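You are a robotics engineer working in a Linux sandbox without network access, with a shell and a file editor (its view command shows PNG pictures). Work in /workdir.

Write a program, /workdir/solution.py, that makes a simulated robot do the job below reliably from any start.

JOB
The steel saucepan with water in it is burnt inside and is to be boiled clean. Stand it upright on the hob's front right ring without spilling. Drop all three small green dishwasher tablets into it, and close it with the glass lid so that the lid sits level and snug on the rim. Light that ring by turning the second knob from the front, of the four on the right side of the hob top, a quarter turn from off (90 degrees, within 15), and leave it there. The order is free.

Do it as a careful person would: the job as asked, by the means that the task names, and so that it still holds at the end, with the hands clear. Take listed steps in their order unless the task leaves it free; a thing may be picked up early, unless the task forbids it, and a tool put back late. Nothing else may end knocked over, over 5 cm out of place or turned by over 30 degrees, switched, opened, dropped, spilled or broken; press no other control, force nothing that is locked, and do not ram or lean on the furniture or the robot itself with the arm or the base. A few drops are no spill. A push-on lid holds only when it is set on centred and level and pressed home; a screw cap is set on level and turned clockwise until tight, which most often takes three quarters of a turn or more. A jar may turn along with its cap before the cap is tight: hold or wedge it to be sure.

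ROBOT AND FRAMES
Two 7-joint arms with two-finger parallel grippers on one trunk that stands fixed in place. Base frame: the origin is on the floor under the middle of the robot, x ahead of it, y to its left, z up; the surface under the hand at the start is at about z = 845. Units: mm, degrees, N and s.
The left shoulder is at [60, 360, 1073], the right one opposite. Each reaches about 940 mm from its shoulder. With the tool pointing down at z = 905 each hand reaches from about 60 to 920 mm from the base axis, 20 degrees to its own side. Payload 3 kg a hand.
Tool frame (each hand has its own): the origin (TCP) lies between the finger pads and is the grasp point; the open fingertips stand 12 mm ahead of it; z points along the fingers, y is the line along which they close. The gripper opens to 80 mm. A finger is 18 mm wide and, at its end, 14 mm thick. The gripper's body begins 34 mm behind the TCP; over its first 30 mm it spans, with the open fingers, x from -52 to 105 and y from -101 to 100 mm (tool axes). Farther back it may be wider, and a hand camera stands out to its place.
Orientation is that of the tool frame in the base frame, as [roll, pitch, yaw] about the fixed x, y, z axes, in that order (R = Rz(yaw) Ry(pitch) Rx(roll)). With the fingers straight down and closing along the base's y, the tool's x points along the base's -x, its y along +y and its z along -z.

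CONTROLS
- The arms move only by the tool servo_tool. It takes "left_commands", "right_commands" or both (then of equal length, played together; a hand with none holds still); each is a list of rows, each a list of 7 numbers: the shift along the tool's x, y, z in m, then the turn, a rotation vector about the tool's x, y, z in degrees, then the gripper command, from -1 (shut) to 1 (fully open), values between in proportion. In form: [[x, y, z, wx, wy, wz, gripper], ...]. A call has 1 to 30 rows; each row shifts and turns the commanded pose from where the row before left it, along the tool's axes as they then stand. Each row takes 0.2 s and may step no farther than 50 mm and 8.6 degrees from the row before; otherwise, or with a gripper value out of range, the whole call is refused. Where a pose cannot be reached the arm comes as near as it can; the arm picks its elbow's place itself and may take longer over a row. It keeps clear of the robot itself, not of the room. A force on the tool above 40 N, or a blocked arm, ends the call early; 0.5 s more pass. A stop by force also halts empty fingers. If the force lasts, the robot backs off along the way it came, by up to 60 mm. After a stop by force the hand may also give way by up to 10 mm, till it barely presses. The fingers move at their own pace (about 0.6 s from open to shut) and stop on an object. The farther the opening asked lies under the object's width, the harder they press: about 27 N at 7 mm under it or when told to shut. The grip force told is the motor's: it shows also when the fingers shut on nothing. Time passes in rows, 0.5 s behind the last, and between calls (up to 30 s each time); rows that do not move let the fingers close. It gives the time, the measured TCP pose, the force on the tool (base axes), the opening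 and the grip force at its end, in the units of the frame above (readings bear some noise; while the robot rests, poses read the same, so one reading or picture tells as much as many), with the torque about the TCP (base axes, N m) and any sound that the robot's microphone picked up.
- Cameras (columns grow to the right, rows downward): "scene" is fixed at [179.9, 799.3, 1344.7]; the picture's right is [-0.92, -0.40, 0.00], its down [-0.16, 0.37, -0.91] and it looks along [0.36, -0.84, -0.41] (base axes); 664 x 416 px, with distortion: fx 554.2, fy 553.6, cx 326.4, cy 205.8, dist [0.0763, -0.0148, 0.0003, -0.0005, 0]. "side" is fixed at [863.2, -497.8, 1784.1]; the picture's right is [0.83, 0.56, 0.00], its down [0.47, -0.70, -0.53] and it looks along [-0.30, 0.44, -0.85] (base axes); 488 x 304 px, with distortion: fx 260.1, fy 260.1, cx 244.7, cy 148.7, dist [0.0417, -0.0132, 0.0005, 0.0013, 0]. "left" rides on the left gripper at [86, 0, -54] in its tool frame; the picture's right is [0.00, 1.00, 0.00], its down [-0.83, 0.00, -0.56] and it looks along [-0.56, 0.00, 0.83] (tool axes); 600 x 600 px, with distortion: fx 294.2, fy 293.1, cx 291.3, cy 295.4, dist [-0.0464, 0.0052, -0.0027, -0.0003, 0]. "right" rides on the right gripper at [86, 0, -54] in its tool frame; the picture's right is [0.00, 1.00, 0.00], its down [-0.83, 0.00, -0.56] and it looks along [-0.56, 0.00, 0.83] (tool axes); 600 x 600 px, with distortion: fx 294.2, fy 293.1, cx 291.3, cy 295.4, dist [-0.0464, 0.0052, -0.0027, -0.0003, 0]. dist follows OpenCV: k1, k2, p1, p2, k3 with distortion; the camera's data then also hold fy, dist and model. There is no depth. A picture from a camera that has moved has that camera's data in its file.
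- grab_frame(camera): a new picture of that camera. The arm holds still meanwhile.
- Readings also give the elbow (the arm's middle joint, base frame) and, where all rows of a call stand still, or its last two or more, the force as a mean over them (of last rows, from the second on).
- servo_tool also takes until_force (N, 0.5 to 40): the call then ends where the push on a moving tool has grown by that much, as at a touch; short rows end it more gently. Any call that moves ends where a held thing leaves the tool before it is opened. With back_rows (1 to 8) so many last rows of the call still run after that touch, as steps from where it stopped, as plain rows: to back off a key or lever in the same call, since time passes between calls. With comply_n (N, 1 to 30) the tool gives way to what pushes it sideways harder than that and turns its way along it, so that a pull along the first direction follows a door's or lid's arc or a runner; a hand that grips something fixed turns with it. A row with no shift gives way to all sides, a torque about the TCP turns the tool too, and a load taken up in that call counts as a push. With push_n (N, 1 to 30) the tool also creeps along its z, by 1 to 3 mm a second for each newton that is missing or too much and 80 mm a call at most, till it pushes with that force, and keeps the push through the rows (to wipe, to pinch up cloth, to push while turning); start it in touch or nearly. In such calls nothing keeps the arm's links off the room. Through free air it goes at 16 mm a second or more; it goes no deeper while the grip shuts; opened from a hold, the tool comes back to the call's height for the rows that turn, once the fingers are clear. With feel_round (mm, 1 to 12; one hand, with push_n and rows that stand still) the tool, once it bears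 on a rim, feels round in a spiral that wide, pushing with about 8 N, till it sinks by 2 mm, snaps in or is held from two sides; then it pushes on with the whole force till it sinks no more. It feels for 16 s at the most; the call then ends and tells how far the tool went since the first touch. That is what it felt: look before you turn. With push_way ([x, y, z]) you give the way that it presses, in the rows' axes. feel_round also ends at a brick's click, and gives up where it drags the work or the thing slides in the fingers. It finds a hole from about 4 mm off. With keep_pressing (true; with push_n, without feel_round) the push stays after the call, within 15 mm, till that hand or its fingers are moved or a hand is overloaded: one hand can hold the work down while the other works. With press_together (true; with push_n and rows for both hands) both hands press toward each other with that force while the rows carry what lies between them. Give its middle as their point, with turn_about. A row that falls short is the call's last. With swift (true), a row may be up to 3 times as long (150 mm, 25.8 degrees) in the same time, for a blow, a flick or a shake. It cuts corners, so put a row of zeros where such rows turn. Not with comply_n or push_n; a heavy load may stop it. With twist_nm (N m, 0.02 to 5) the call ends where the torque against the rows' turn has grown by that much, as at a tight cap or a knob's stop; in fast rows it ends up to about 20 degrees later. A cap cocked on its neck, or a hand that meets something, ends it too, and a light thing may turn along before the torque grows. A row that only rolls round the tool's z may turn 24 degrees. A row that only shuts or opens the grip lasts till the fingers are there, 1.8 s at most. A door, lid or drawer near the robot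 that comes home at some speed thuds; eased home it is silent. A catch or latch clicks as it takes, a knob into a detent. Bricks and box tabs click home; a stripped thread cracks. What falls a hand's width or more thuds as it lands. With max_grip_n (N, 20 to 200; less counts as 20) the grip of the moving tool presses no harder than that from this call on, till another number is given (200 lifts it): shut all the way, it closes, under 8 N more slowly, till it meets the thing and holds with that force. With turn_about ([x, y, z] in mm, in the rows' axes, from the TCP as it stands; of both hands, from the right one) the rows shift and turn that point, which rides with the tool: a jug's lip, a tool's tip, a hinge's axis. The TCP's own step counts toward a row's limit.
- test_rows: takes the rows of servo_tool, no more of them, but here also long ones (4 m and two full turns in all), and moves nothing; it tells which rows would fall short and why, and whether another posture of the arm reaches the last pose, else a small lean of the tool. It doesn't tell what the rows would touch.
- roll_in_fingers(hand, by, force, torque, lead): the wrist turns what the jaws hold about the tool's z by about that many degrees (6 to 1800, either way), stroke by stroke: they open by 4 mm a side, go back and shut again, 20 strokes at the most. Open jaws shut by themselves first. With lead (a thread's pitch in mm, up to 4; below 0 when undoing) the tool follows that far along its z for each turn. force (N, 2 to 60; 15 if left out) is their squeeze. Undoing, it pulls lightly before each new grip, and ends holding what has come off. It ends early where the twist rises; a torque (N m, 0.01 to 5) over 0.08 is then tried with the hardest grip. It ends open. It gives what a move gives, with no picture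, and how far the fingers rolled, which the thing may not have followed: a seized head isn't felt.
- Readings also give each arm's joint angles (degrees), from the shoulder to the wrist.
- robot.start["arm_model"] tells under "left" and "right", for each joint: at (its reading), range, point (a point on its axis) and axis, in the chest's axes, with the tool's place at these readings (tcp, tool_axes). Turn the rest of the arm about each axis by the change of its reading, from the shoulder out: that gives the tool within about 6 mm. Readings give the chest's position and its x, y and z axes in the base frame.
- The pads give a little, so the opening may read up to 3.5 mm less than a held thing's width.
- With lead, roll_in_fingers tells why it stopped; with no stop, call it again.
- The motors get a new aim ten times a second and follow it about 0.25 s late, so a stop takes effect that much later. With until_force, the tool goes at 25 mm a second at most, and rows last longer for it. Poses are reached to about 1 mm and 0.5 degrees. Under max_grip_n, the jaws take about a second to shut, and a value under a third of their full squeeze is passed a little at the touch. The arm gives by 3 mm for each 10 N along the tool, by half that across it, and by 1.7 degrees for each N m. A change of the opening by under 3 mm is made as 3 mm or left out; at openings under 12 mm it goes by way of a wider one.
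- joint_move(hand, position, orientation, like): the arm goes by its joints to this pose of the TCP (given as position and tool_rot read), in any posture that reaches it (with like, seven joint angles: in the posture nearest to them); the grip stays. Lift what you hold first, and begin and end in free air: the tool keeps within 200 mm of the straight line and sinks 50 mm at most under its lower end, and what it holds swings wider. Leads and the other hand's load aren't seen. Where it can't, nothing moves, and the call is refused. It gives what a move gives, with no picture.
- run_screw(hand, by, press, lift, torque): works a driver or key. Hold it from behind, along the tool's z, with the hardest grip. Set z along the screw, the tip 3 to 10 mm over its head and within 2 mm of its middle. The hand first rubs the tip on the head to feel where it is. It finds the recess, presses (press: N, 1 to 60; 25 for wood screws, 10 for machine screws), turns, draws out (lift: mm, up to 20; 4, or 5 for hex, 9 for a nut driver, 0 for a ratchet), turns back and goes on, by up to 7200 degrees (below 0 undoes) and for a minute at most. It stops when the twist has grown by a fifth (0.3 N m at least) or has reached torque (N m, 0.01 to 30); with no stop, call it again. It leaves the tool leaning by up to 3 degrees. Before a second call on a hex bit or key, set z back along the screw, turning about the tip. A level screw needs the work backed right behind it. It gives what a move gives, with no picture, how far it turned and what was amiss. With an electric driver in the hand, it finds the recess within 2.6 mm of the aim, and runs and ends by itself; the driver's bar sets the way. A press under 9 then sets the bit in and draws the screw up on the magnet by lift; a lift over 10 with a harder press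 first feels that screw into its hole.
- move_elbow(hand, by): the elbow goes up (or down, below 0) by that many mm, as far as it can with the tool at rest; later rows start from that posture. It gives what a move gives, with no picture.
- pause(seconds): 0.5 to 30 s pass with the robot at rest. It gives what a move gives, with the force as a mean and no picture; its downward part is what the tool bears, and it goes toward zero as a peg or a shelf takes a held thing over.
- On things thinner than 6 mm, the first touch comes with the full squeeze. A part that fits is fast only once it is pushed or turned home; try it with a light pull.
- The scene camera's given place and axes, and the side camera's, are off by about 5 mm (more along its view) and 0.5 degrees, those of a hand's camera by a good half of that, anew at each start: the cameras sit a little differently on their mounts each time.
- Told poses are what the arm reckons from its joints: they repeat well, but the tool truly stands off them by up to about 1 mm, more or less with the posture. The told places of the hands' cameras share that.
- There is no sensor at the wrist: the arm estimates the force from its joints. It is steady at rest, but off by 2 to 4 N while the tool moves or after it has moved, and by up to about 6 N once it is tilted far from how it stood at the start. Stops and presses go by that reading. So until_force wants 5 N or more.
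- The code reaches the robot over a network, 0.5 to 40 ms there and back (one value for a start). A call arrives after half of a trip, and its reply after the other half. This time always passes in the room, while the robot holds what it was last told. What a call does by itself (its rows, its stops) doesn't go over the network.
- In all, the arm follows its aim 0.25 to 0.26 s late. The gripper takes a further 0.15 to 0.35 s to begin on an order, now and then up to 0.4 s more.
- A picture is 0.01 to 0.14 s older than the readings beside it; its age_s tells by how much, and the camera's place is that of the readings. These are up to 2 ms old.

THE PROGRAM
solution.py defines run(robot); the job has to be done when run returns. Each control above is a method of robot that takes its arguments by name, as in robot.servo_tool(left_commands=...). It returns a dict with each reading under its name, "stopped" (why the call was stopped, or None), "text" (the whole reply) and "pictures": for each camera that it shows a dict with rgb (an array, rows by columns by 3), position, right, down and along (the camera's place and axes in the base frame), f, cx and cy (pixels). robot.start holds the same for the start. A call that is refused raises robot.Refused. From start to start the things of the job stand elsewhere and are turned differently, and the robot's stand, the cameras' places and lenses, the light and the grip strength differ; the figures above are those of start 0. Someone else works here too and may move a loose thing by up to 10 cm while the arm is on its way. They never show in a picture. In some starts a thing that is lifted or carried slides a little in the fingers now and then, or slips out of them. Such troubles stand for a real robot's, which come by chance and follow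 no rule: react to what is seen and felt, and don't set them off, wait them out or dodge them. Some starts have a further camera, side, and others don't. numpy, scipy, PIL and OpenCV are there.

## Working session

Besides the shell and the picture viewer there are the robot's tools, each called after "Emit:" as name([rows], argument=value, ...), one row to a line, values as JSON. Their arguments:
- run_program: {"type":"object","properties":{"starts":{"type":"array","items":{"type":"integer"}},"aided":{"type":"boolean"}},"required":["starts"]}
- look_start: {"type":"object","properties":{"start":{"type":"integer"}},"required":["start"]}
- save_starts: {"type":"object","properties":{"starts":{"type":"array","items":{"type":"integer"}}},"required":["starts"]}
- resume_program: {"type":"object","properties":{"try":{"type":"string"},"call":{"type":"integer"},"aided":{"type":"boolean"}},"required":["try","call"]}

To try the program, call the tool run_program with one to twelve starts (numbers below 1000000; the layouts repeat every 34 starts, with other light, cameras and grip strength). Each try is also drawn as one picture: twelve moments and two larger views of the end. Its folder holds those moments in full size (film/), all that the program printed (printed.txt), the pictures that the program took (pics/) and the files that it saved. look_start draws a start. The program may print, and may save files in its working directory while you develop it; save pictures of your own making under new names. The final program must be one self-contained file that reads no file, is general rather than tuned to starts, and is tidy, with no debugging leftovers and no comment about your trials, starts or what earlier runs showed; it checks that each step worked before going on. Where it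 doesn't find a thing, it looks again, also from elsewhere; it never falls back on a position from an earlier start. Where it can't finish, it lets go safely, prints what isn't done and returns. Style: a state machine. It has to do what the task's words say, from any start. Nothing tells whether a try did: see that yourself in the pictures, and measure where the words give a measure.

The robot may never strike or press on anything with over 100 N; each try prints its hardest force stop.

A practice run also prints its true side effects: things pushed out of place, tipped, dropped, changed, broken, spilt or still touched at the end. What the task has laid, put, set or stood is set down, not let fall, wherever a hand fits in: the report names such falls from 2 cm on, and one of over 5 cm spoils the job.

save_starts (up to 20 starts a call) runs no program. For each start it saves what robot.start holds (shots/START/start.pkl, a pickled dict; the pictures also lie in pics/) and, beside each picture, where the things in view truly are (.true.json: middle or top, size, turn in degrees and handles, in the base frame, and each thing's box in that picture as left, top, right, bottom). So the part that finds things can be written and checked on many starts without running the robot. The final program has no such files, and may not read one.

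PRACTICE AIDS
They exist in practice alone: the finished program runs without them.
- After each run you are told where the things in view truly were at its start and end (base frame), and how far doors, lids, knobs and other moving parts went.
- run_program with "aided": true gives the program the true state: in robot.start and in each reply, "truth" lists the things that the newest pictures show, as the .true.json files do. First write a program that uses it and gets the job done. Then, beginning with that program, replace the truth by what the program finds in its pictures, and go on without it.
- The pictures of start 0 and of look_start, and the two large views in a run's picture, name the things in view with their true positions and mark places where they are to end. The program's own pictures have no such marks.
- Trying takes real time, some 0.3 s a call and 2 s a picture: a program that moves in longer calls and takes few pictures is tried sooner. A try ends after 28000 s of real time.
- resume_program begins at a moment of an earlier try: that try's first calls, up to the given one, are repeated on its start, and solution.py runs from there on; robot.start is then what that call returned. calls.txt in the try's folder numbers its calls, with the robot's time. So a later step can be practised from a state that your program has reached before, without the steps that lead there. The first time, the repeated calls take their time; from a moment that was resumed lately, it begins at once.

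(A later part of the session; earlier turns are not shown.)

Emit:
run_program(starts=[15581,984444,19537,246955,875494,253669,198389,985583,199080,335905,363020,235182])

```text
start 15581: the program ran to its end; ended at 243 s after 115 calls; force stops 0; side effects: none; picture: runs/026_start15581/film.png
truly, at the start (base frame, mm): saucepan middle [531.0, -388.0, 894.0], turned -13.0 degrees; front right ring top [593.0, 297.0, 893.0], turned -90.0 degrees; dishwasher tablet middle [470.0, 52.0, 852.0], turned -157.0 degrees; dishwasher tablet middle [436.0, -88.0, 852.0], turned 15.0 degrees; dishwasher tablet middle [335.0, -171.0, 852.0], turned -6.0 degrees; saucepan lid middle [650.0, -21.0, 894.0], turned -90.0 degrees; front right hob knob middle [674.0, 124.0, 864.0], turned to 0.0 degrees (shut 0.0, open 160.0); front left hob knob middle [593.0, 124.0, 864.0], turned to 0.0 degrees (shut 0.0, open 160.0); medium burner cap middle [593.0, 297.0, 878.0], turned -90.0 degrees; back left hob knob middle [754.0, 124.0, 864.0], turned to 0.0 degrees (shut 0.0, open 160.0); pan support middle [712.0, 298.0, 871.0], turned -90.0 degrees; steel trivet middle [651.0, -21.0, 855.0], turned -90.0 degrees; back right hob knob middle [834.0, 124.0, 864.0], turned to 0.0 degrees (shut 0.0, open 160.0); small burner cap middle [834.0, 301.0, 878.0], turned -90.0 degrees; ignition button middle [900.0, 124.0, 859.0], slid to -0.0 (shut 0.0, open 3.0); tablet tub middle [815.0, -40.0, 855.0], turned -90.0 degrees
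truly, at the end (base frame, mm): saucepan middle [544.0, 227.0, 942.0], turned -126.0 degrees; front right ring top [593.0, 297.0, 893.0], turned -90.0 degrees; dishwasher tablet middle [629.0, 249.0, 905.0], turned -63.0 degrees; dishwasher tablet middle [634.0, 284.0, 905.0], turned -98.0 degrees; dishwasher tablet middle [573.0, 326.0, 905.0], turned -155.0 degrees; saucepan lid middle [593.0, 294.0, 1009.0], turned -90.0 degrees; front right hob knob middle [674.0, 124.0, 864.0], turned to 89.8 degrees (shut 0.0, open 160.0); large burner cap middle [591.0, 527.0, 878.0], turned -90.0 degrees; mug middle [640.0, -610.0, 892.0], turned -120.0 degrees; pan support middle [712.0, 525.0, 871.0], turned -90.0 degrees; medium burner cap middle [593.0, 297.0, 878.0], turned -90.0 degrees; cereal bowl middle [650.0, -780.0, 879.0], turned -90.0 degrees
truly, parts that move: front right hob knob turns from 0 (shut) to 160 (open) degrees: 0 at the start, 0 to 89.8 on the way, 89.8 at the end; front left hob knob turns from 0 (shut) to 160 (open) degrees: 0 at the start, 0 to 0 on the way, 0 at the end; back left hob knob turns from 0 (shut) to 160 (open) degrees: 0 at the start, 0 to 0 on the way, 0 at the end; back right hob knob turns from 0 (shut) to 160 (open) degrees: 0 at the start, 0 to 0 on the way, 0 at the end; ignition button slides from 0 (shut) to 3 (open) mm: -0 at the start, -0 to -0 on the way, -0 at the end; second drawer slides from 0 (shut) to 475 (open) mm: 0 at the start, 0 to 0 on the way, 0 at the end; oven timer dial turns from 0 (shut) to 270 (open) degrees: 0 at the start, 0 to 0 on the way, 0 at the end; oven mode dial turns from 0 (shut) to 200 (open) degrees: 0 at the start, 0 to 0 on the way, 0 at the end
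The job is done.

start 984444: the program ran to its end; ended at 235 s after 113 calls; force stops 0; side effects: none; picture: runs/026_start984444/film.png
truly, at the start (base frame, mm): saucepan middle [591.0, -260.0, 894.0], turned 172.0 degrees; front right ring top [643.0, 297.0, 893.0], turned -90.0 degrees; dishwasher tablet middle [495.0, 31.0, 852.0], turned 42.0 degrees; dishwasher tablet middle [551.0, -96.0, 852.0], turned 60.0 degrees; dishwasher tablet middle [475.0, -85.0, 852.0], turned 50.0 degrees; saucepan lid middle [700.0, -21.0, 894.0], turned -90.0 degrees; front right hob knob middle [724.0, 124.0, 864.0], turned to 0.0 degrees (shut 0.0, open 160.0); front left hob knob middle [643.0, 124.0, 864.0], turned to 0.0 degrees (shut 0.0, open 160.0); medium burner cap middle [643.0, 297.0, 878.0], turned -90.0 degrees; steel trivet middle [701.0, -21.0, 855.0], turned -90.0 degrees; back left hob knob middle [804.0, 124.0, 864.0], turned to 0.0 degrees (shut 0.0, open 160.0); pan support middle [762.0, 298.0, 871.0], turned -90.0 degrees
truly, at the end (base frame, mm): saucepan middle [591.0, 225.0, 942.0], turned -125.0 degrees; front right ring top [643.0, 297.0, 893.0], turned -90.0 degrees; dishwasher tablet middle [616.0, 274.0, 905.0], turned 143.0 degrees; dishwasher tablet middle [624.0, 336.0, 905.0], turned 33.0 degrees; dishwasher tablet middle [684.0, 285.0, 905.0], turned 88.0 degrees; saucepan lid middle [639.0, 293.0, 1009.0], turned -90.0 degrees; front right hob knob middle [724.0, 124.0, 864.0], turned to 88.9 degrees (shut 0.0, open 160.0); large burner cap middle [641.0, 527.0, 878.0], turned -90.0 degrees; mug middle [690.0, -610.0, 892.0], turned -120.0 degrees; oven timer dial middle [469.0, 567.0, 756.0], turned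 to 0.0 degrees (shut 0.0, open 270.0); medium burner cap middle [643.0, 297.0, 878.0], turned -90.0 degrees; pan support middle [762.0, 525.0, 871.0], turned -90.0 degrees; oven mode dial middle [469.0, 403.0, 756.0], turned to 0.0 degrees (shut 0.0, open 200.0)
truly, parts that move: front right hob knob turns from 0 (shut) to 160 (open) degrees: 0 at the start, 0 to 88.9 on the way, 88.9 at the end; front left hob knob turns from 0 (shut) to 160 (open) degrees: 0 at the start, 0 to 0 on the way, 0 at the end; back left hob knob turns from 0 (shut) to 160 (open) degrees: 0 at the start, 0 to 0 on the way, 0 at the end; oven temperature dial turns from 0 (shut) to 260 (open) degrees: 0 at the start, 0 to 0 on the way, 0 at the end; back right hob knob turns from 0 (shut) to 160 (open) degrees: 0 at the start, 0 to 0 on the way, 0 at the end; oven timer dial turns from 0 (shut) to 270 (open) degrees: 0 at the start, 0 to 0 on the way, 0 at the end; oven mode dial turns from 0 (shut) to 200 (open) degrees: 0 at the start, 0 to 0 on the way, 0 at the end; top drawer slides from 0 (shut) to 475 (open) mm: 0 at the start, 0 to 0 on the way, 0 at the end
The job is done.

start 19537: the program ran to its end; ended at 215 s after 102 calls; force stops 0; side effects: none; picture: runs/026_start19537/film.png
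truly, at the start (base frame, mm): saucepan middle [650.0, -333.0, 894.0], turned -90.0 degrees; front right ring top [643.0, 297.0, 893.0], turned -90.0 degrees; dishwasher tablet middle [477.0, 70.0, 852.0], turned 170.0 degrees; dishwasher tablet middle [431.0, -264.0, 852.0], turned -80.0 degrees; dishwasher tablet middle [471.0, -201.0, 852.0], turned -151.0 degrees; saucepan lid middle [700.0, -21.0, 894.0], turned -90.0 degrees; front right hob knob middle [724.0, 124.0, 864.0], turned to 0.0 degrees (shut 0.0, open 160.0); front left hob knob middle [643.0, 124.0, 864.0], turned to 0.0 degrees (shut 0.0, open 160.0); medium burner cap middle [643.0, 297.0, 878.0], turned -90.0 degrees; pan support middle [762.0, 298.0, 871.0], turned -90.0 degrees; steel trivet middle [701.0, -21.0, 855.0], turned -90.0 degrees; back left hob knob middle [804.0, 124.0, 864.0], turned to 0.0 degrees (shut 0.0, open 160.0)
truly, at the end (base frame, mm): saucepan middle [591.0, 226.0, 942.0], turned -125.0 degrees; front right ring top [643.0, 297.0, 893.0], turned -90.0 degrees; dishwasher tablet middle [620.0, 259.0, 905.0], turned 68.0 degrees; dishwasher tablet middle [672.0, 276.0, 905.0], turned -103.0 degrees; dishwasher tablet middle [615.0, 346.0, 905.0], turned -174.0 degrees; saucepan lid middle [640.0, 293.0, 1009.0], turned -90.0 degrees; front right hob knob middle [724.0, 124.0, 864.0], turned to 88.4 degrees (shut 0.0, open 160.0); large burner cap middle [641.0, 527.0, 878.0], turned -90.0 degrees; mug middle [690.0, -610.0, 892.0], turned -120.0 degrees; oven timer dial middle [469.0, 567.0, 756.0], turned to 0.0 degrees (shut 0.0, open 270.0); medium burner cap middle [643.0, 297.0, 878.0], turned -90.0 degrees; pan support middle [762.0, 524.0, 871.0], turned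 -90.0 degrees; oven mode dial middle [469.0, 403.0, 756.0], turned to 0.0 degrees (shut 0.0, open 200.0)
truly, parts that move: front right hob knob turns from 0 (shut) to 160 (open) degrees: 0 at the start, 0 to 88.4 on the way, 88.4 at the end; front left hob knob turns from 0 (shut) to 160 (open) degrees: 0 at the start, 0 to 0 on the way, 0 at the end; back left hob knob turns from 0 (shut) to 160 (open) degrees: 0 at the start, 0 to 0 on the way, 0 at the end; oven temperature dial turns from 0 (shut) to 260 (open) degrees: 0 at the start, 0 to 0 on the way, 0 at the end; back right hob knob turns from 0 (shut) to 160 (open) degrees: 0 at the start, 0 to 0 on the way, 0 at the end; oven timer dial turns from 0 (shut) to 270 (open) degrees: 0 at the start, 0 to 0 on the way, 0 at the end; oven mode dial turns from 0 (shut) to 200 (open) degrees: 0 at the start, 0 to 0 on the way, 0 at the end; top drawer slides from 0 (shut) to 475 (open) mm: 0 at the start, 0 to 0 on the way, 0 at the end
The job is done.

start 246955: the program ran to its end; ended at 238 s after 113 calls; force stops 0; side effects: none; picture: runs/026_start246955/film.png
truly, at the start (base frame, mm): saucepan middle [558.0, -405.0, 894.0], turned -178.0 degrees; front right ring top [643.0, 247.0, 893.0], turned -90.0 degrees; dishwasher tablet middle [429.0, -209.0, 852.0], turned -60.0 degrees; dishwasher tablet middle [479.0, 23.0, 852.0], turned -124.0 degrees; dishwasher tablet middle [589.0, -216.0, 852.0], turned 23.0 degrees; saucepan lid middle [700.0, -71.0, 894.0], turned -90.0 degrees; front right hob knob middle [724.0, 74.0, 864.0], turned to 0.0 degrees (shut 0.0, open 160.0); front left hob knob middle [643.0, 74.0, 864.0], turned to 0.0 degrees (shut 0.0, open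 160.0); medium burner cap middle [643.0, 247.0, 878.0], turned -90.0 degrees; steel trivet middle [701.0, -71.0, 855.0], turned -90.0 degrees; back left hob knob middle [804.0, 74.0, 864.0], turned to 0.0 degrees (shut 0.0, open 160.0); pan support middle [762.0, 248.0, 871.0], turned -90.0 degrees; back right hob knob middle [884.0, 74.0, 864.0], turned to 0.0 degrees (shut 0.0, open 160.0)
truly, at the end (base frame, mm): saucepan middle [590.0, 177.0, 942.0], turned -125.0 degrees; front right ring top [643.0, 247.0, 893.0], turned -90.0 degrees; dishwasher tablet middle [681.0, 238.0, 905.0], turned -106.0 degrees; dishwasher tablet middle [595.0, 230.0, 905.0], turned -103.0 degrees; dishwasher tablet middle [632.0, 295.0, 905.0], turned 177.0 degrees; saucepan lid middle [638.0, 245.0, 1009.0], turned -85.0 degrees; front right hob knob middle [724.0, 74.0, 864.0], turned to 89.0 degrees (shut 0.0, open 160.0); large burner cap middle [641.0, 477.0, 878.0], turned -90.0 degrees; mug middle [690.0, -660.0, 892.0], turned -120.0 degrees; pan support middle [762.0, 474.0, 871.0], turned -90.0 degrees
truly, parts that move: front right hob knob turns from 0 (shut) to 160 (open) degrees: 0 at the start, 0 to 89 on the way, 89 at the end; front left hob knob turns from 0 (shut) to 160 (open) degrees: 0 at the start, 0 to 0 on the way, 0 at the end; back left hob knob turns from 0 (shut) to 160 (open) degrees: 0 at the start, 0 to 0 on the way, 0 at the end; back right hob knob turns from 0 (shut) to 160 (open) degrees: 0 at the start, 0 to 0 on the way, 0 at the end; ignition button slides from 0 (shut) to 3 (open) mm: -0 at the start, -0 to -0 on the way, -0 at the end
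The job is done.

start 875494: the program ran to its end; ended at 394 s after 185 calls; force stops 0; side effects: none; picture: runs/026_start875494/film.png
truly, at the start (base frame, mm): saucepan middle [446.0, -263.0, 894.0], turned 175.0 degrees; front right ring top [593.0, 297.0, 893.0], turned -90.0 degrees; dishwasher tablet middle [434.0, -62.0, 852.0], turned 139.0 degrees; dishwasher tablet middle [516.0, 3.0, 852.0], turned 125.0 degrees; dishwasher tablet middle [447.0, 10.0, 852.0], turned 11.0 degrees; saucepan lid middle [650.0, -21.0, 894.0], turned -90.0 degrees; front right hob knob middle [674.0, 124.0, 864.0], turned to 0.0 degrees (shut 0.0, open 160.0); front left hob knob middle [593.0, 124.0, 864.0], turned to 0.0 degrees (shut 0.0, open 160.0); medium burner cap middle [593.0, 297.0, 878.0], turned -90.0 degrees; pan support middle [712.0, 298.0, 871.0], turned -90.0 degrees; back left hob knob middle [754.0, 124.0, 864.0], turned to 0.0 degrees (shut 0.0, open 160.0); steel trivet middle [651.0, -21.0, 855.0], turned -90.0 degrees; back right hob knob middle [834.0, 124.0, 864.0], turned to 0.0 degrees (shut 0.0, open 160.0); small burner cap middle [834.0, 301.0, 878.0], turned -90.0 degrees
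truly, at the end (base frame, mm): saucepan middle [541.0, 226.0, 942.0], turned -125.0 degrees; front right ring top [593.0, 297.0, 893.0], turned -90.0 degrees; dishwasher tablet middle [529.0, 272.0, 905.0], turned -160.0 degrees; dishwasher tablet middle [587.0, 230.0, 905.0], turned -94.0 degrees; dishwasher tablet middle [555.0, 246.0, 905.0], turned 145.0 degrees; saucepan lid middle [589.0, 293.0, 1009.0], turned -88.0 degrees; front right hob knob middle [674.0, 124.0, 864.0], turned to 89.5 degrees (shut 0.0, open 160.0); large burner cap middle [591.0, 527.0, 878.0], turned -90.0 degrees; mug middle [640.0, -610.0, 892.0], turned -120.0 degrees; pan support middle [712.0, 525.0, 871.0], turned -90.0 degrees; medium burner cap middle [593.0, 297.0, 878.0], turned -90.0 degrees; cereal bowl middle [650.0, -780.0, 879.0], turned -90.0 degrees
truly, parts that move: front right hob knob turns from 0 (shut) to 160 (open) degrees: 0 at the start, 0 to 89.5 on the way, 89.5 at the end; front left hob knob turns from 0 (shut) to 160 (open) degrees: 0 at the start, 0 to 0 on the way, 0 at the end; back left hob knob turns from 0 (shut) to 160 (open) degrees: 0 at the start, 0 to 0 on the way, 0 at the end; back right hob knob turns from 0 (shut) to 160 (open) degrees: 0 at the start, 0 to 0 on the way, 0 at the end; ignition button slides from 0 (shut) to 3 (open) mm: -0 at the start, -0 to -0 on the way, -0 at the end; top drawer slides from 0 (shut) to 475 (open) mm: 0 at the start, 0 to 0 on the way, 0 at the end; second drawer slides from 0 (shut) to 475 (open) mm: 0 at the start, 0 to 0 on the way, 0 at the end; oven timer dial turns from 0 (shut) to 270 (open) degrees: 0 at the start, 0 to 0 on the way, 0 at the end
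carry_pan: stopped in row 20 (right hand): the held thing left the tool; the commanded pose is now the measured one
carry_pan: stopped in row 4 (right hand): the held thing left the tool; the commanded pose is now the measured one
The job is done.

start 253669: the program ran to its end; ended at 215 s after 102 calls; force stops 0; side effects: none; picture: runs/026_start253669/film.png
truly, at the start (base frame, mm): saucepan middle [600.0, -333.0, 894.0], turned -90.0 degrees; front right ring top [593.0, 297.0, 893.0], turned -90.0 degrees; dishwasher tablet middle [427.0, 232.0, 852.0], turned 175.0 degrees; dishwasher tablet middle [493.0, 14.0, 852.0], turned -54.0 degrees; dishwasher tablet middle [377.0, -145.0, 852.0], turned 38.0 degrees; saucepan lid middle [650.0, -21.0, 894.0], turned -90.0 degrees; front right hob knob middle [674.0, 124.0, 864.0], turned to 0.0 degrees (shut 0.0, open 160.0); medium burner cap middle [593.0, 297.0, 878.0], turned -90.0 degrees; front left hob knob middle [593.0, 124.0, 864.0], turned to 0.0 degrees (shut 0.0, open 160.0); pan support middle [712.0, 298.0, 871.0], turned -90.0 degrees; back left hob knob middle [754.0, 124.0, 864.0], turned to 0.0 degrees (shut 0.0, open 160.0); steel trivet middle [651.0, -21.0, 855.0], turned -90.0 degrees; back right hob knob middle [834.0, 124.0, 864.0], turned to 0.0 degrees (shut 0.0, open 160.0); small burner cap middle [834.0, 301.0, 878.0], turned -90.0 degrees; kettle lid middle [904.0, -234.0, 982.0], turned 110.0 degrees
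truly, at the end (base frame, mm): saucepan middle [541.0, 228.0, 942.0], turned -126.0 degrees; front right ring top [593.0, 297.0, 893.0], turned -90.0 degrees; dishwasher tablet middle [578.0, 285.0, 905.0], turned 62.0 degrees; dishwasher tablet middle [622.0, 261.0, 905.0], turned 96.0 degrees; dishwasher tablet middle [571.0, 343.0, 905.0], turned 26.0 degrees; saucepan lid middle [590.0, 295.0, 1009.0], turned -90.0 degrees; front right hob knob middle [674.0, 124.0, 864.0], turned to 90.0 degrees (shut 0.0, open 160.0); large burner cap middle [591.0, 527.0, 878.0], turned -90.0 degrees; mug middle [640.0, -610.0, 892.0], turned -120.0 degrees; pan support middle [712.0, 525.0, 871.0], turned -90.0 degrees; medium burner cap middle [593.0, 297.0, 878.0], turned -90.0 degrees; oven timer dial middle [419.0, 567.0, 756.0], turned to 0.0 degrees (shut 0.0, open 270.0); cereal bowl middle [650.0, -780.0, 879.0], turned -90.0 degrees; oven mode dial middle [419.0, 403.0, 756.0], turned to 0.0 degrees (shut 0.0, open 200.0)
truly, parts that move: front right hob knob turns from 0 (shut) to 160 (open) degrees: 0 at the start, 0 to 90 on the way, 90 at the end; front left hob knob turns from 0 (shut) to 160 (open) degrees: 0 at the start, 0 to 0 on the way, 0 at the end; back left hob knob turns from 0 (shut) to 160 (open) degrees: 0 at the start, 0 to 0 on the way, 0 at the end; back right hob knob turns from 0 (shut) to 160 (open) degrees: 0 at the start, 0 to 0 on the way, 0 at the end; hood visor slides from 0 (shut) to 140 (open) mm: 0 at the start, 0 to 0 on the way, 0 at the end; ignition button slides from 0 (shut) to 3 (open) mm: -0 at the start, -0 to -0 on the way, -0 at the end; oven timer dial turns from 0 (shut) to 270 (open) degrees: 0 at the start, 0 to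 0 on the way, 0 at the end; oven mode dial turns from 0 (shut) to 200 (open) degrees: 0 at the start, 0 to 0 on the way, 0 at the end
The job is done.

start 198389: the program ran to its end; ended at 239 s after 112 calls; force stops 0; side effects: none; picture: runs/026_start198389/film.png
truly, at the start (base frame, mm): saucepan middle [508.0, -344.0, 894.0], turned -166.0 degrees; front right ring top [643.0, 297.0, 893.0], turned -90.0 degrees; dishwasher tablet middle [552.0, 0.0, 852.0], turned 92.0 degrees; dishwasher tablet middle [472.0, 165.0, 852.0], turned -25.0 degrees; dishwasher tablet middle [500.0, -26.0, 852.0], turned 37.0 degrees; saucepan lid middle [700.0, -21.0, 894.0], turned -90.0 degrees; front right hob knob middle [724.0, 124.0, 864.0], turned to 0.0 degrees (shut 0.0, open 160.0); front left hob knob middle [643.0, 124.0, 864.0], turned to 0.0 degrees (shut 0.0, open 160.0); medium burner cap middle [643.0, 297.0, 878.0], turned -90.0 degrees; steel trivet middle [701.0, -21.0, 855.0], turned -90.0 degrees
truly, at the end (base frame, mm): saucepan middle [591.0, 224.0, 942.0], turned -124.0 degrees; front right ring top [643.0, 297.0, 893.0], turned -90.0 degrees; dishwasher tablet middle [674.0, 297.0, 905.0], turned 76.0 degrees; dishwasher tablet middle [609.0, 257.0, 905.0], turned 46.0 degrees; dishwasher tablet middle [627.0, 332.0, 905.0], turned 28.0 degrees; saucepan lid middle [638.0, 293.0, 1009.0], turned -90.0 degrees; front right hob knob middle [724.0, 124.0, 864.0], turned to 90.4 degrees (shut 0.0, open 160.0); large burner cap middle [641.0, 527.0, 878.0], turned -90.0 degrees; mug middle [690.0, -610.0, 892.0], turned -120.0 degrees; medium burner cap middle [643.0, 297.0, 878.0], turned -90.0 degrees; pan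 support middle [762.0, 524.0, 871.0], turned -90.0 degrees; oven mode dial middle [469.0, 403.0, 756.0], turned to 0.0 degrees (shut 0.0, open 200.0)
truly, parts that move: front right hob knob turns from 0 (shut) to 160 (open) degrees: 0 at the start, 0 to 90.4 on the way, 90.4 at the end; front left hob knob turns from 0 (shut) to 160 (open) degrees: 0 at the start, 0 to 0 on the way, 0 at the end; back left hob knob turns from 0 (shut) to 160 (open) degrees: 0 at the start, 0 to 0 on the way, 0 at the end; oven temperature dial turns from 0 (shut) to 260 (open) degrees: 0 at the start, 0 to 0 on the way, 0 at the end; back right hob knob turns from 0 (shut) to 160 (open) degrees: 0 at the start, 0 to 0 on the way, 0 at the end; oven mode dial turns from 0 (shut) to 200 (open) degrees: 0 at the start, 0 to 0 on the way, 0 at the end; top drawer slides from 0 (shut) to 475 (open) mm: 0 at the start, 0 to 0 on the way, 0 at the end; second drawer slides from 0 (shut) to 475 (open) mm: 0 at the start, 0 to 0 on the way, 0 at the end
The job is done.

start 985583: the program ran to its end; ended at 221 s after 103 calls; force stops 0; side effects: none; picture: runs/026_start985583/film.png
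truly, at the start (base frame, mm): saucepan middle [550.0, -383.0, 894.0], turned -90.0 degrees; front right ring top [543.0, 247.0, 893.0], turned -90.0 degrees; dishwasher tablet middle [416.0, 4.0, 852.0], turned 25.0 degrees; dishwasher tablet middle [382.0, -252.0, 852.0], turned 124.0 degrees; dishwasher tablet middle [416.0, -317.0, 852.0], turned -161.0 degrees; saucepan lid middle [600.0, -71.0, 894.0], turned -90.0 degrees; front right hob knob middle [624.0, 74.0, 864.0], turned to 0.0 degrees (shut 0.0, open 160.0); hood visor middle [723.0, 319.0, 1523.0], slid to 0.0 (shut 0.0, open 140.0); front left hob knob middle [543.0, 74.0, 864.0], turned to 0.0 degrees (shut 0.0, open 160.0); medium burner cap middle [543.0, 247.0, 878.0], turned -90.0 degrees; back left hob knob middle [704.0, 74.0, 864.0], turned to 0.0 degrees (shut 0.0, open 160.0); pan support middle [662.0, 248.0, 871.0], turned -90.0 degrees; back right hob knob middle [784.0, 74.0, 864.0], turned to 0.0 degrees (shut 0.0, open 160.0); small burner cap middle [784.0, 251.0, 878.0], turned -90.0 degrees; steel trivet middle [601.0, -71.0, 855.0], turned -90.0 degrees; ignition button middle [850.0, 74.0, 859.0], slid to -0.0 (shut 0.0, open 3.0)
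truly, at the end (base frame, mm): saucepan middle [495.0, 178.0, 942.0], turned -126.0 degrees; front right ring top [543.0, 247.0, 893.0], turned -90.0 degrees; dishwasher tablet middle [528.0, 222.0, 905.0], turned -32.0 degrees; dishwasher tablet middle [600.0, 247.0, 905.0], turned -10.0 degrees; dishwasher tablet middle [526.0, 283.0, 905.0], turned 109.0 degrees; saucepan lid middle [545.0, 244.0, 1009.0], turned -75.0 degrees; front right hob knob middle [624.0, 74.0, 864.0], turned to 89.9 degrees (shut 0.0, open 160.0); large burner cap middle [541.0, 477.0, 878.0], turned -90.0 degrees; mug middle [590.0, -660.0, 892.0], turned -120.0 degrees; pan support middle [662.0, 475.0, 871.0], turned -90.0 degrees; oven timer dial middle [369.0, 517.0, 756.0], turned to 0.0 degrees (shut 0.0, open 270.0); medium burner cap middle [543.0, 247.0, 878.0], turned -90.0 degrees; cereal bowl middle [600.0, -830.0, 879.0], turned -90.0 degrees
truly, parts that move: front right hob knob turns from 0 (shut) to 160 (open) degrees: 0 at the start, 0 to 89.9 on the way, 89.9 at the end; hood visor slides from 0 (shut) to 140 (open) mm: 0 at the start, 0 to 0 on the way, 0 at the end; front left hob knob turns from 0 (shut) to 160 (open) degrees: 0 at the start, 0 to 0 on the way, 0 at the end; back left hob knob turns from 0 (shut) to 160 (open) degrees: 0 at the start, 0 to 0 on the way, 0 at the end; back right hob knob turns from 0 (shut) to 160 (open) degrees: 0 at the start, 0 to 0 on the way, 0 at the end; ignition button slides from 0 (shut) to 3 (open) mm: -0 at the start, -0 to -0 on the way, -0 at the end; oven timer dial turns from 0 (shut) to 270 (open) degrees: 0 at the start, 0 to 0 on the way, 0 at the end; oven temperature dial turns from 0 (shut) to 260 (open)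 degrees: 0 at the start, 0 to 0 on the way, 0 at the end
The job is done.

start 199080: the program ran to its end; ended at 221 s after 103 calls; force stops 0; side effects: none; picture: runs/026_start199080/film.png
truly, at the start (base frame, mm): saucepan middle [500.0, -342.0, 894.0], turned -98.0 degrees; front right ring top [643.0, 347.0, 893.0], turned -90.0 degrees; dishwasher tablet middle [550.0, 33.0, 852.0], turned 73.0 degrees; dishwasher tablet middle [472.0, 238.0, 852.0], turned 86.0 degrees; dishwasher tablet middle [653.0, -259.0, 852.0], turned 161.0 degrees; saucepan lid middle [700.0, 29.0, 894.0], turned -90.0 degrees; front right hob knob middle [724.0, 174.0, 864.0], turned to 0.0 degrees (shut 0.0, open 160.0); kettle lid middle [954.0, -185.0, 982.0], turned 110.0 degrees; steel trivet middle [701.0, 29.0, 855.0], turned -90.0 degrees; stove kettle middle [960.0, -200.0, 957.0], turned 110.0 degrees; front left hob knob middle [643.0, 174.0, 864.0], turned to 0.0 degrees (shut 0.0, open 160.0); medium burner cap middle [643.0, 347.0, 878.0], turned -90.0 degrees; tablet tub middle [865.0, 10.0, 855.0], turned -90.0 degrees; mug middle [690.0, -560.0, 892.0], turned -120.0 degrees; top drawer middle [608.0, -360.0, 737.0], slid to 0.0 (shut 0.0, open 475.0)
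truly, at the end (base frame, mm): saucepan middle [590.0, 272.0, 942.0], turned -124.0 degrees; front right ring top [643.0, 347.0, 893.0], turned -90.0 degrees; dishwasher tablet middle [677.0, 333.0, 905.0], turned 101.0 degrees; dishwasher tablet middle [622.0, 311.0, 905.0], turned -37.0 degrees; dishwasher tablet middle [627.0, 361.0, 905.0], turned 108.0 degrees; saucepan lid middle [637.0, 342.0, 1009.0], turned -90.0 degrees; front right hob knob middle [724.0, 174.0, 864.0], turned to 89.7 degrees (shut 0.0, open 160.0); large burner cap middle [641.0, 577.0, 878.0], turned -90.0 degrees; mug middle [690.0, -560.0, 892.0], turned -120.0 degrees; medium burner cap middle [643.0, 347.0, 878.0], turned -90.0 degrees; cereal bowl middle [700.0, -730.0, 879.0], turned -90.0 degrees; pan support middle [762.0, 574.0, 871.0], turned -90.0 degrees
truly, parts that move: front right hob knob turns from 0 (shut) to 160 (open) degrees: 0 at the start, 0 to 89.7 on the way, 89.7 at the end; front left hob knob turns from 0 (shut) to 160 (open) degrees: 0 at the start, 0 to 0 on the way, 0 at the end; top drawer slides from 0 (shut) to 475 (open) mm: 0 at the start, 0 to 0 on the way, 0 at the end; back left hob knob turns from 0 (shut) to 160 (open) degrees: 0 at the start, 0 to 0 on the way, 0 at the end; oven temperature dial turns from 0 (shut) to 260 (open) degrees: 0 at the start, 0 to 0 on the way, 0 at the end; back right hob knob turns from 0 (shut) to 160 (open) degrees: 0 at the start, 0 to 0 on the way, 0 at the end; oven door turns from 0 (shut) to 88 (open) degrees: -0 at the start, -0 to -0 on the way, -0 at the end; second drawer slides from 0 (shut) to 475 (open) mm: 0 at the start, 0 to 0 on the way, 0 at the end
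The job is done.

start 335905: the program ran to its end; ended at 240 s after 113 calls; force stops 0; side effects: none; picture: runs/026_start335905/film.png
truly, at the start (base frame, mm): saucepan middle [569.0, -273.0, 894.0], turned 174.0 degrees; front right ring top [643.0, 347.0, 893.0], turned -90.0 degrees; dishwasher tablet middle [550.0, -86.0, 852.0], turned 93.0 degrees; dishwasher tablet middle [612.0, -114.0, 852.0], turned 74.0 degrees; dishwasher tablet middle [390.0, -107.0, 852.0], turned 162.0 degrees; saucepan lid middle [700.0, 29.0, 894.0], turned -90.0 degrees; front right hob knob middle [724.0, 174.0, 864.0], turned to 0.0 degrees (shut 0.0, open 160.0); front left hob knob middle [643.0, 174.0, 864.0], turned to 0.0 degrees (shut 0.0, open 160.0); medium burner cap middle [643.0, 347.0, 878.0], turned -90.0 degrees; back left hob knob middle [804.0, 174.0, 864.0], turned to 0.0 degrees (shut 0.0, open 160.0); pan support middle [762.0, 348.0, 871.0], turned -90.0 degrees; steel trivet middle [701.0, 29.0, 855.0], turned -90.0 degrees; back right hob knob middle [884.0, 174.0, 864.0], turned to 0.0 degrees (shut 0.0, open 160.0); small burner cap middle [884.0, 351.0, 878.0], turned -90.0 degrees
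truly, at the end (base frame, mm): saucepan middle [590.0, 272.0, 942.0], turned -124.0 degrees; front right ring top [643.0, 347.0, 893.0], turned -90.0 degrees; dishwasher tablet middle [682.0, 348.0, 905.0], turned 90.0 degrees; dishwasher tablet middle [626.0, 394.0, 905.0], turned 79.0 degrees; dishwasher tablet middle [625.0, 321.0, 905.0], turned 122.0 degrees; saucepan lid middle [637.0, 341.0, 1009.0], turned -90.0 degrees; front right hob knob middle [724.0, 174.0, 864.0], turned to 89.8 degrees (shut 0.0, open 160.0); large burner cap middle [641.0, 577.0, 878.0], turned -90.0 degrees; mug middle [690.0, -560.0, 892.0], turned -120.0 degrees; medium burner cap middle [643.0, 347.0, 878.0], turned -90.0 degrees; cereal bowl middle [700.0, -730.0, 879.0], turned -90.0 degrees; pan support middle [762.0, 574.0, 871.0], turned -90.0 degrees
truly, parts that move: front right hob knob turns from 0 (shut) to 160 (open) degrees: 0 at the start, 0 to 89.8 on the way, 89.8 at the end; front left hob knob turns from 0 (shut) to 160 (open) degrees: 0 at the start, 0 to 0 on the way, 0 at the end; back left hob knob turns from 0 (shut) to 160 (open) degrees: 0 at the start, 0 to 0 on the way, 0 at the end; back right hob knob turns from 0 (shut) to 160 (open) degrees: 0 at the start, 0 to 0 on the way, 0 at the end; oven mode dial turns from 0 (shut) to 200 (open) degrees: 0 at the start, 0 to 0 on the way, 0 at the end; oven temperature dial turns from 0 (shut) to 260 (open) degrees: 0 at the start, 0 to 0 on the way, 0 at the end; ignition button slides from 0 (shut) to 3 (open) mm: -0 at the start, -0 to -0 on the way, -0 at the end
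The job is done.

start 363020: the program ran to its end; ended at 219 s after 104 calls; force stops 0; side effects: none; picture: runs/026_start363020/film.png
truly, at the start (base frame, mm): saucepan middle [454.0, -314.0, 894.0], turned -85.0 degrees; front right ring top [593.0, 347.0, 893.0], turned -90.0 degrees; dishwasher tablet middle [515.0, -29.0, 852.0], turned -40.0 degrees; dishwasher tablet middle [672.0, -131.0, 852.0], turned 171.0 degrees; dishwasher tablet middle [358.0, -98.0, 852.0], turned 41.0 degrees; saucepan lid middle [650.0, 29.0, 894.0], turned -90.0 degrees; front right hob knob middle [674.0, 174.0, 864.0], turned to 0.0 degrees (shut 0.0, open 160.0); front left hob knob middle [593.0, 174.0, 864.0], turned to 0.0 degrees (shut 0.0, open 160.0); back left hob knob middle [754.0, 174.0, 864.0], turned to 0.0 degrees (shut 0.0, open 160.0); medium burner cap middle [593.0, 347.0, 878.0], turned -90.0 degrees; hood visor middle [773.0, 419.0, 1523.0], slid to 0.0 (shut 0.0, open 140.0); pan support middle [712.0, 348.0, 871.0], turned -90.0 degrees; back right hob knob middle [834.0, 174.0, 864.0], turned to 0.0 degrees (shut 0.0, open 160.0); steel trivet middle [651.0, 29.0, 855.0], turned -90.0 degrees; small burner cap middle [834.0, 351.0, 878.0], turned -90.0 degrees; mug middle [640.0, -560.0, 892.0], turned -120.0 degrees
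truly, at the end (base frame, mm): saucepan middle [541.0, 273.0, 942.0], turned -125.0 degrees; front right ring top [593.0, 347.0, 893.0], turned -90.0 degrees; dishwasher tablet middle [625.0, 320.0, 905.0], turned -104.0 degrees; dishwasher tablet middle [559.0, 320.0, 905.0], turned 136.0 degrees; dishwasher tablet middle [582.0, 380.0, 905.0], turned 20.0 degrees; saucepan lid middle [589.0, 341.0, 1009.0], turned -90.0 degrees; front right hob knob middle [674.0, 174.0, 864.0], turned to 90.3 degrees (shut 0.0, open 160.0); large burner cap middle [591.0, 577.0, 878.0], turned -90.0 degrees; mug middle [640.0, -560.0, 892.0], turned -120.0 degrees; medium burner cap middle [593.0, 347.0, 878.0], turned -90.0 degrees; pan support middle [712.0, 575.0, 871.0], turned -90.0 degrees; cereal bowl middle [650.0, -730.0, 879.0], turned -90.0 degrees; oven timer dial middle [419.0, 617.0, 756.0], turned to 0.0 degrees (shut 0.0, open 270.0); oven mode dial middle [419.0, 453.0, 756.0], turned to 0.0 degrees (shut 0.0, open 200.0); oven temperature dial middle [419.0, 386.0, 756.0], turned to 0.0 degrees (shut 0.0, open 260.0)
truly, parts that move: front right hob knob turns from 0 (shut) to 160 (open) degrees: 0 at the start, 0 to 90.3 on the way, 90.3 at the end; front left hob knob turns from 0 (shut) to 160 (open) degrees: 0 at the start, 0 to 0 on the way, 0 at the end; back left hob knob turns from 0 (shut) to 160 (open) degrees: 0 at the start, 0 to 0 on the way, 0 at the end; hood visor slides from 0 (shut) to 140 (open) mm: 0 at the start, 0 to 0 on the way, 0 at the end; back right hob knob turns from 0 (shut) to 160 (open) degrees: 0 at the start, 0 to 0 on the way, 0 at the end; oven timer dial turns from 0 (shut) to 270 (open) degrees: 0 at the start, 0 to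 0 on the way, 0 at the end; oven mode dial turns from 0 (shut) to 200 (open) degrees: 0 at the start, 0 to 0 on the way, 0 at the end; oven temperature dial turns from 0 (shut) to 260 (open) degrees: 0 at the start, 0 to 0 on the way, 0 at the end
The job is done.

start 235182: the program ran to its end; ended at 250 s after 113 calls; force stops 0; side effects: none; picture: runs/026_start235182/film.png
truly, at the start (base frame, mm): saucepan middle [650.0, -383.0, 894.0], turned -90.0 degrees; front right ring top [643.0, 247.0, 893.0], turned -90.0 degrees; dishwasher tablet middle [558.0, -77.0, 852.0], turned 78.0 degrees; dishwasher tablet middle [477.0, -192.0, 852.0], turned 24.0 degrees; dishwasher tablet middle [473.0, -301.0, 852.0], turned -159.0 degrees; saucepan lid middle [700.0, -71.0, 894.0], turned -90.0 degrees; front right hob knob middle [724.0, 74.0, 864.0], turned to 0.0 degrees (shut 0.0, open 160.0); front left hob knob middle [643.0, 74.0, 864.0], turned to 0.0 degrees (shut 0.0, open 160.0)
truly, at the end (base frame, mm): saucepan middle [589.0, 174.0, 942.0], turned -124.0 degrees; front right ring top [643.0, 247.0, 893.0], turned -90.0 degrees; dishwasher tablet middle [620.0, 215.0, 905.0], turned -31.0 degrees; dishwasher tablet middle [676.0, 240.0, 905.0], turned -96.0 degrees; dishwasher tablet middle [629.0, 278.0, 905.0], turned 120.0 degrees; saucepan lid middle [637.0, 243.0, 1009.0], turned -90.0 degrees; front right hob knob middle [724.0, 74.0, 864.0], turned to 90.2 degrees (shut 0.0, open 160.0); large burner cap middle [641.0, 477.0, 878.0], turned -90.0 degrees; mug middle [690.0, -660.0, 892.0], turned -120.0 degrees; pan support middle [762.0, 475.0, 871.0], turned -90.0 degrees
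truly, parts that move: front right hob knob turns from 0 (shut) to 160 (open) degrees: 0 at the start, 0 to 90.2 on the way, 90.2 at the end; front left hob knob turns from 0 (shut) to 160 (open) degrees: 0 at the start, 0 to 0 on the way, 0 at the end; oven temperature dial turns from 0 (shut) to 260 (open) degrees: 0 at the start, 0 to 0 on the way, 0 at the end; oven mode dial turns from 0 (shut) to 200 (open) degrees: 0 at the start, 0 to 0 on the way, 0 at the end; back left hob knob turns from 0 (shut) to 160 (open) degrees: 0 at the start, 0 to 0 on the way, 0 at the end; back right hob knob turns from 0 (shut) to 160 (open) degrees: 0 at the start, 0 to 0 on the way, 0 at the end; third drawer slides from 0 (shut) to 475 (open) mm: 0 at the start, 0 to 0 on the way, 0 at the end; ignition button slides from 0 (shut) to 3 (open) mm: -0 at the start, -0 to -0 on the way, -0 at the end
The job is done.
```

```bash
cd /workdir; cat > dev/ends.py <<'EOF'
import sys,glob,numpy as np
from PIL import Image,ImageDraw
ims=[]
for d in sorted(glob.glob(f'/workdir/runs/{sys.argv[1]}_*')):
    im=Image.open(sorted(glob.glob(d+'/film/*.png'))[-1]).convert('RGB'); im=im.resize((400,250)); ImageDraw.Draw(im).text((4,4),d.split('_')[-1],fill=(255,255,0)); ims.append(np.array(im))
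while len(ims)%4: ims.append(ims[0]*0)
Image.fromarray(np.vstack([np.hstack(ims[i:i+4]) for i in range(0,len(ims),4)])).save('/tmp/ends.png')
EOF
python3 dev/ends.py 026 && echo ok
```

```text
ok
```

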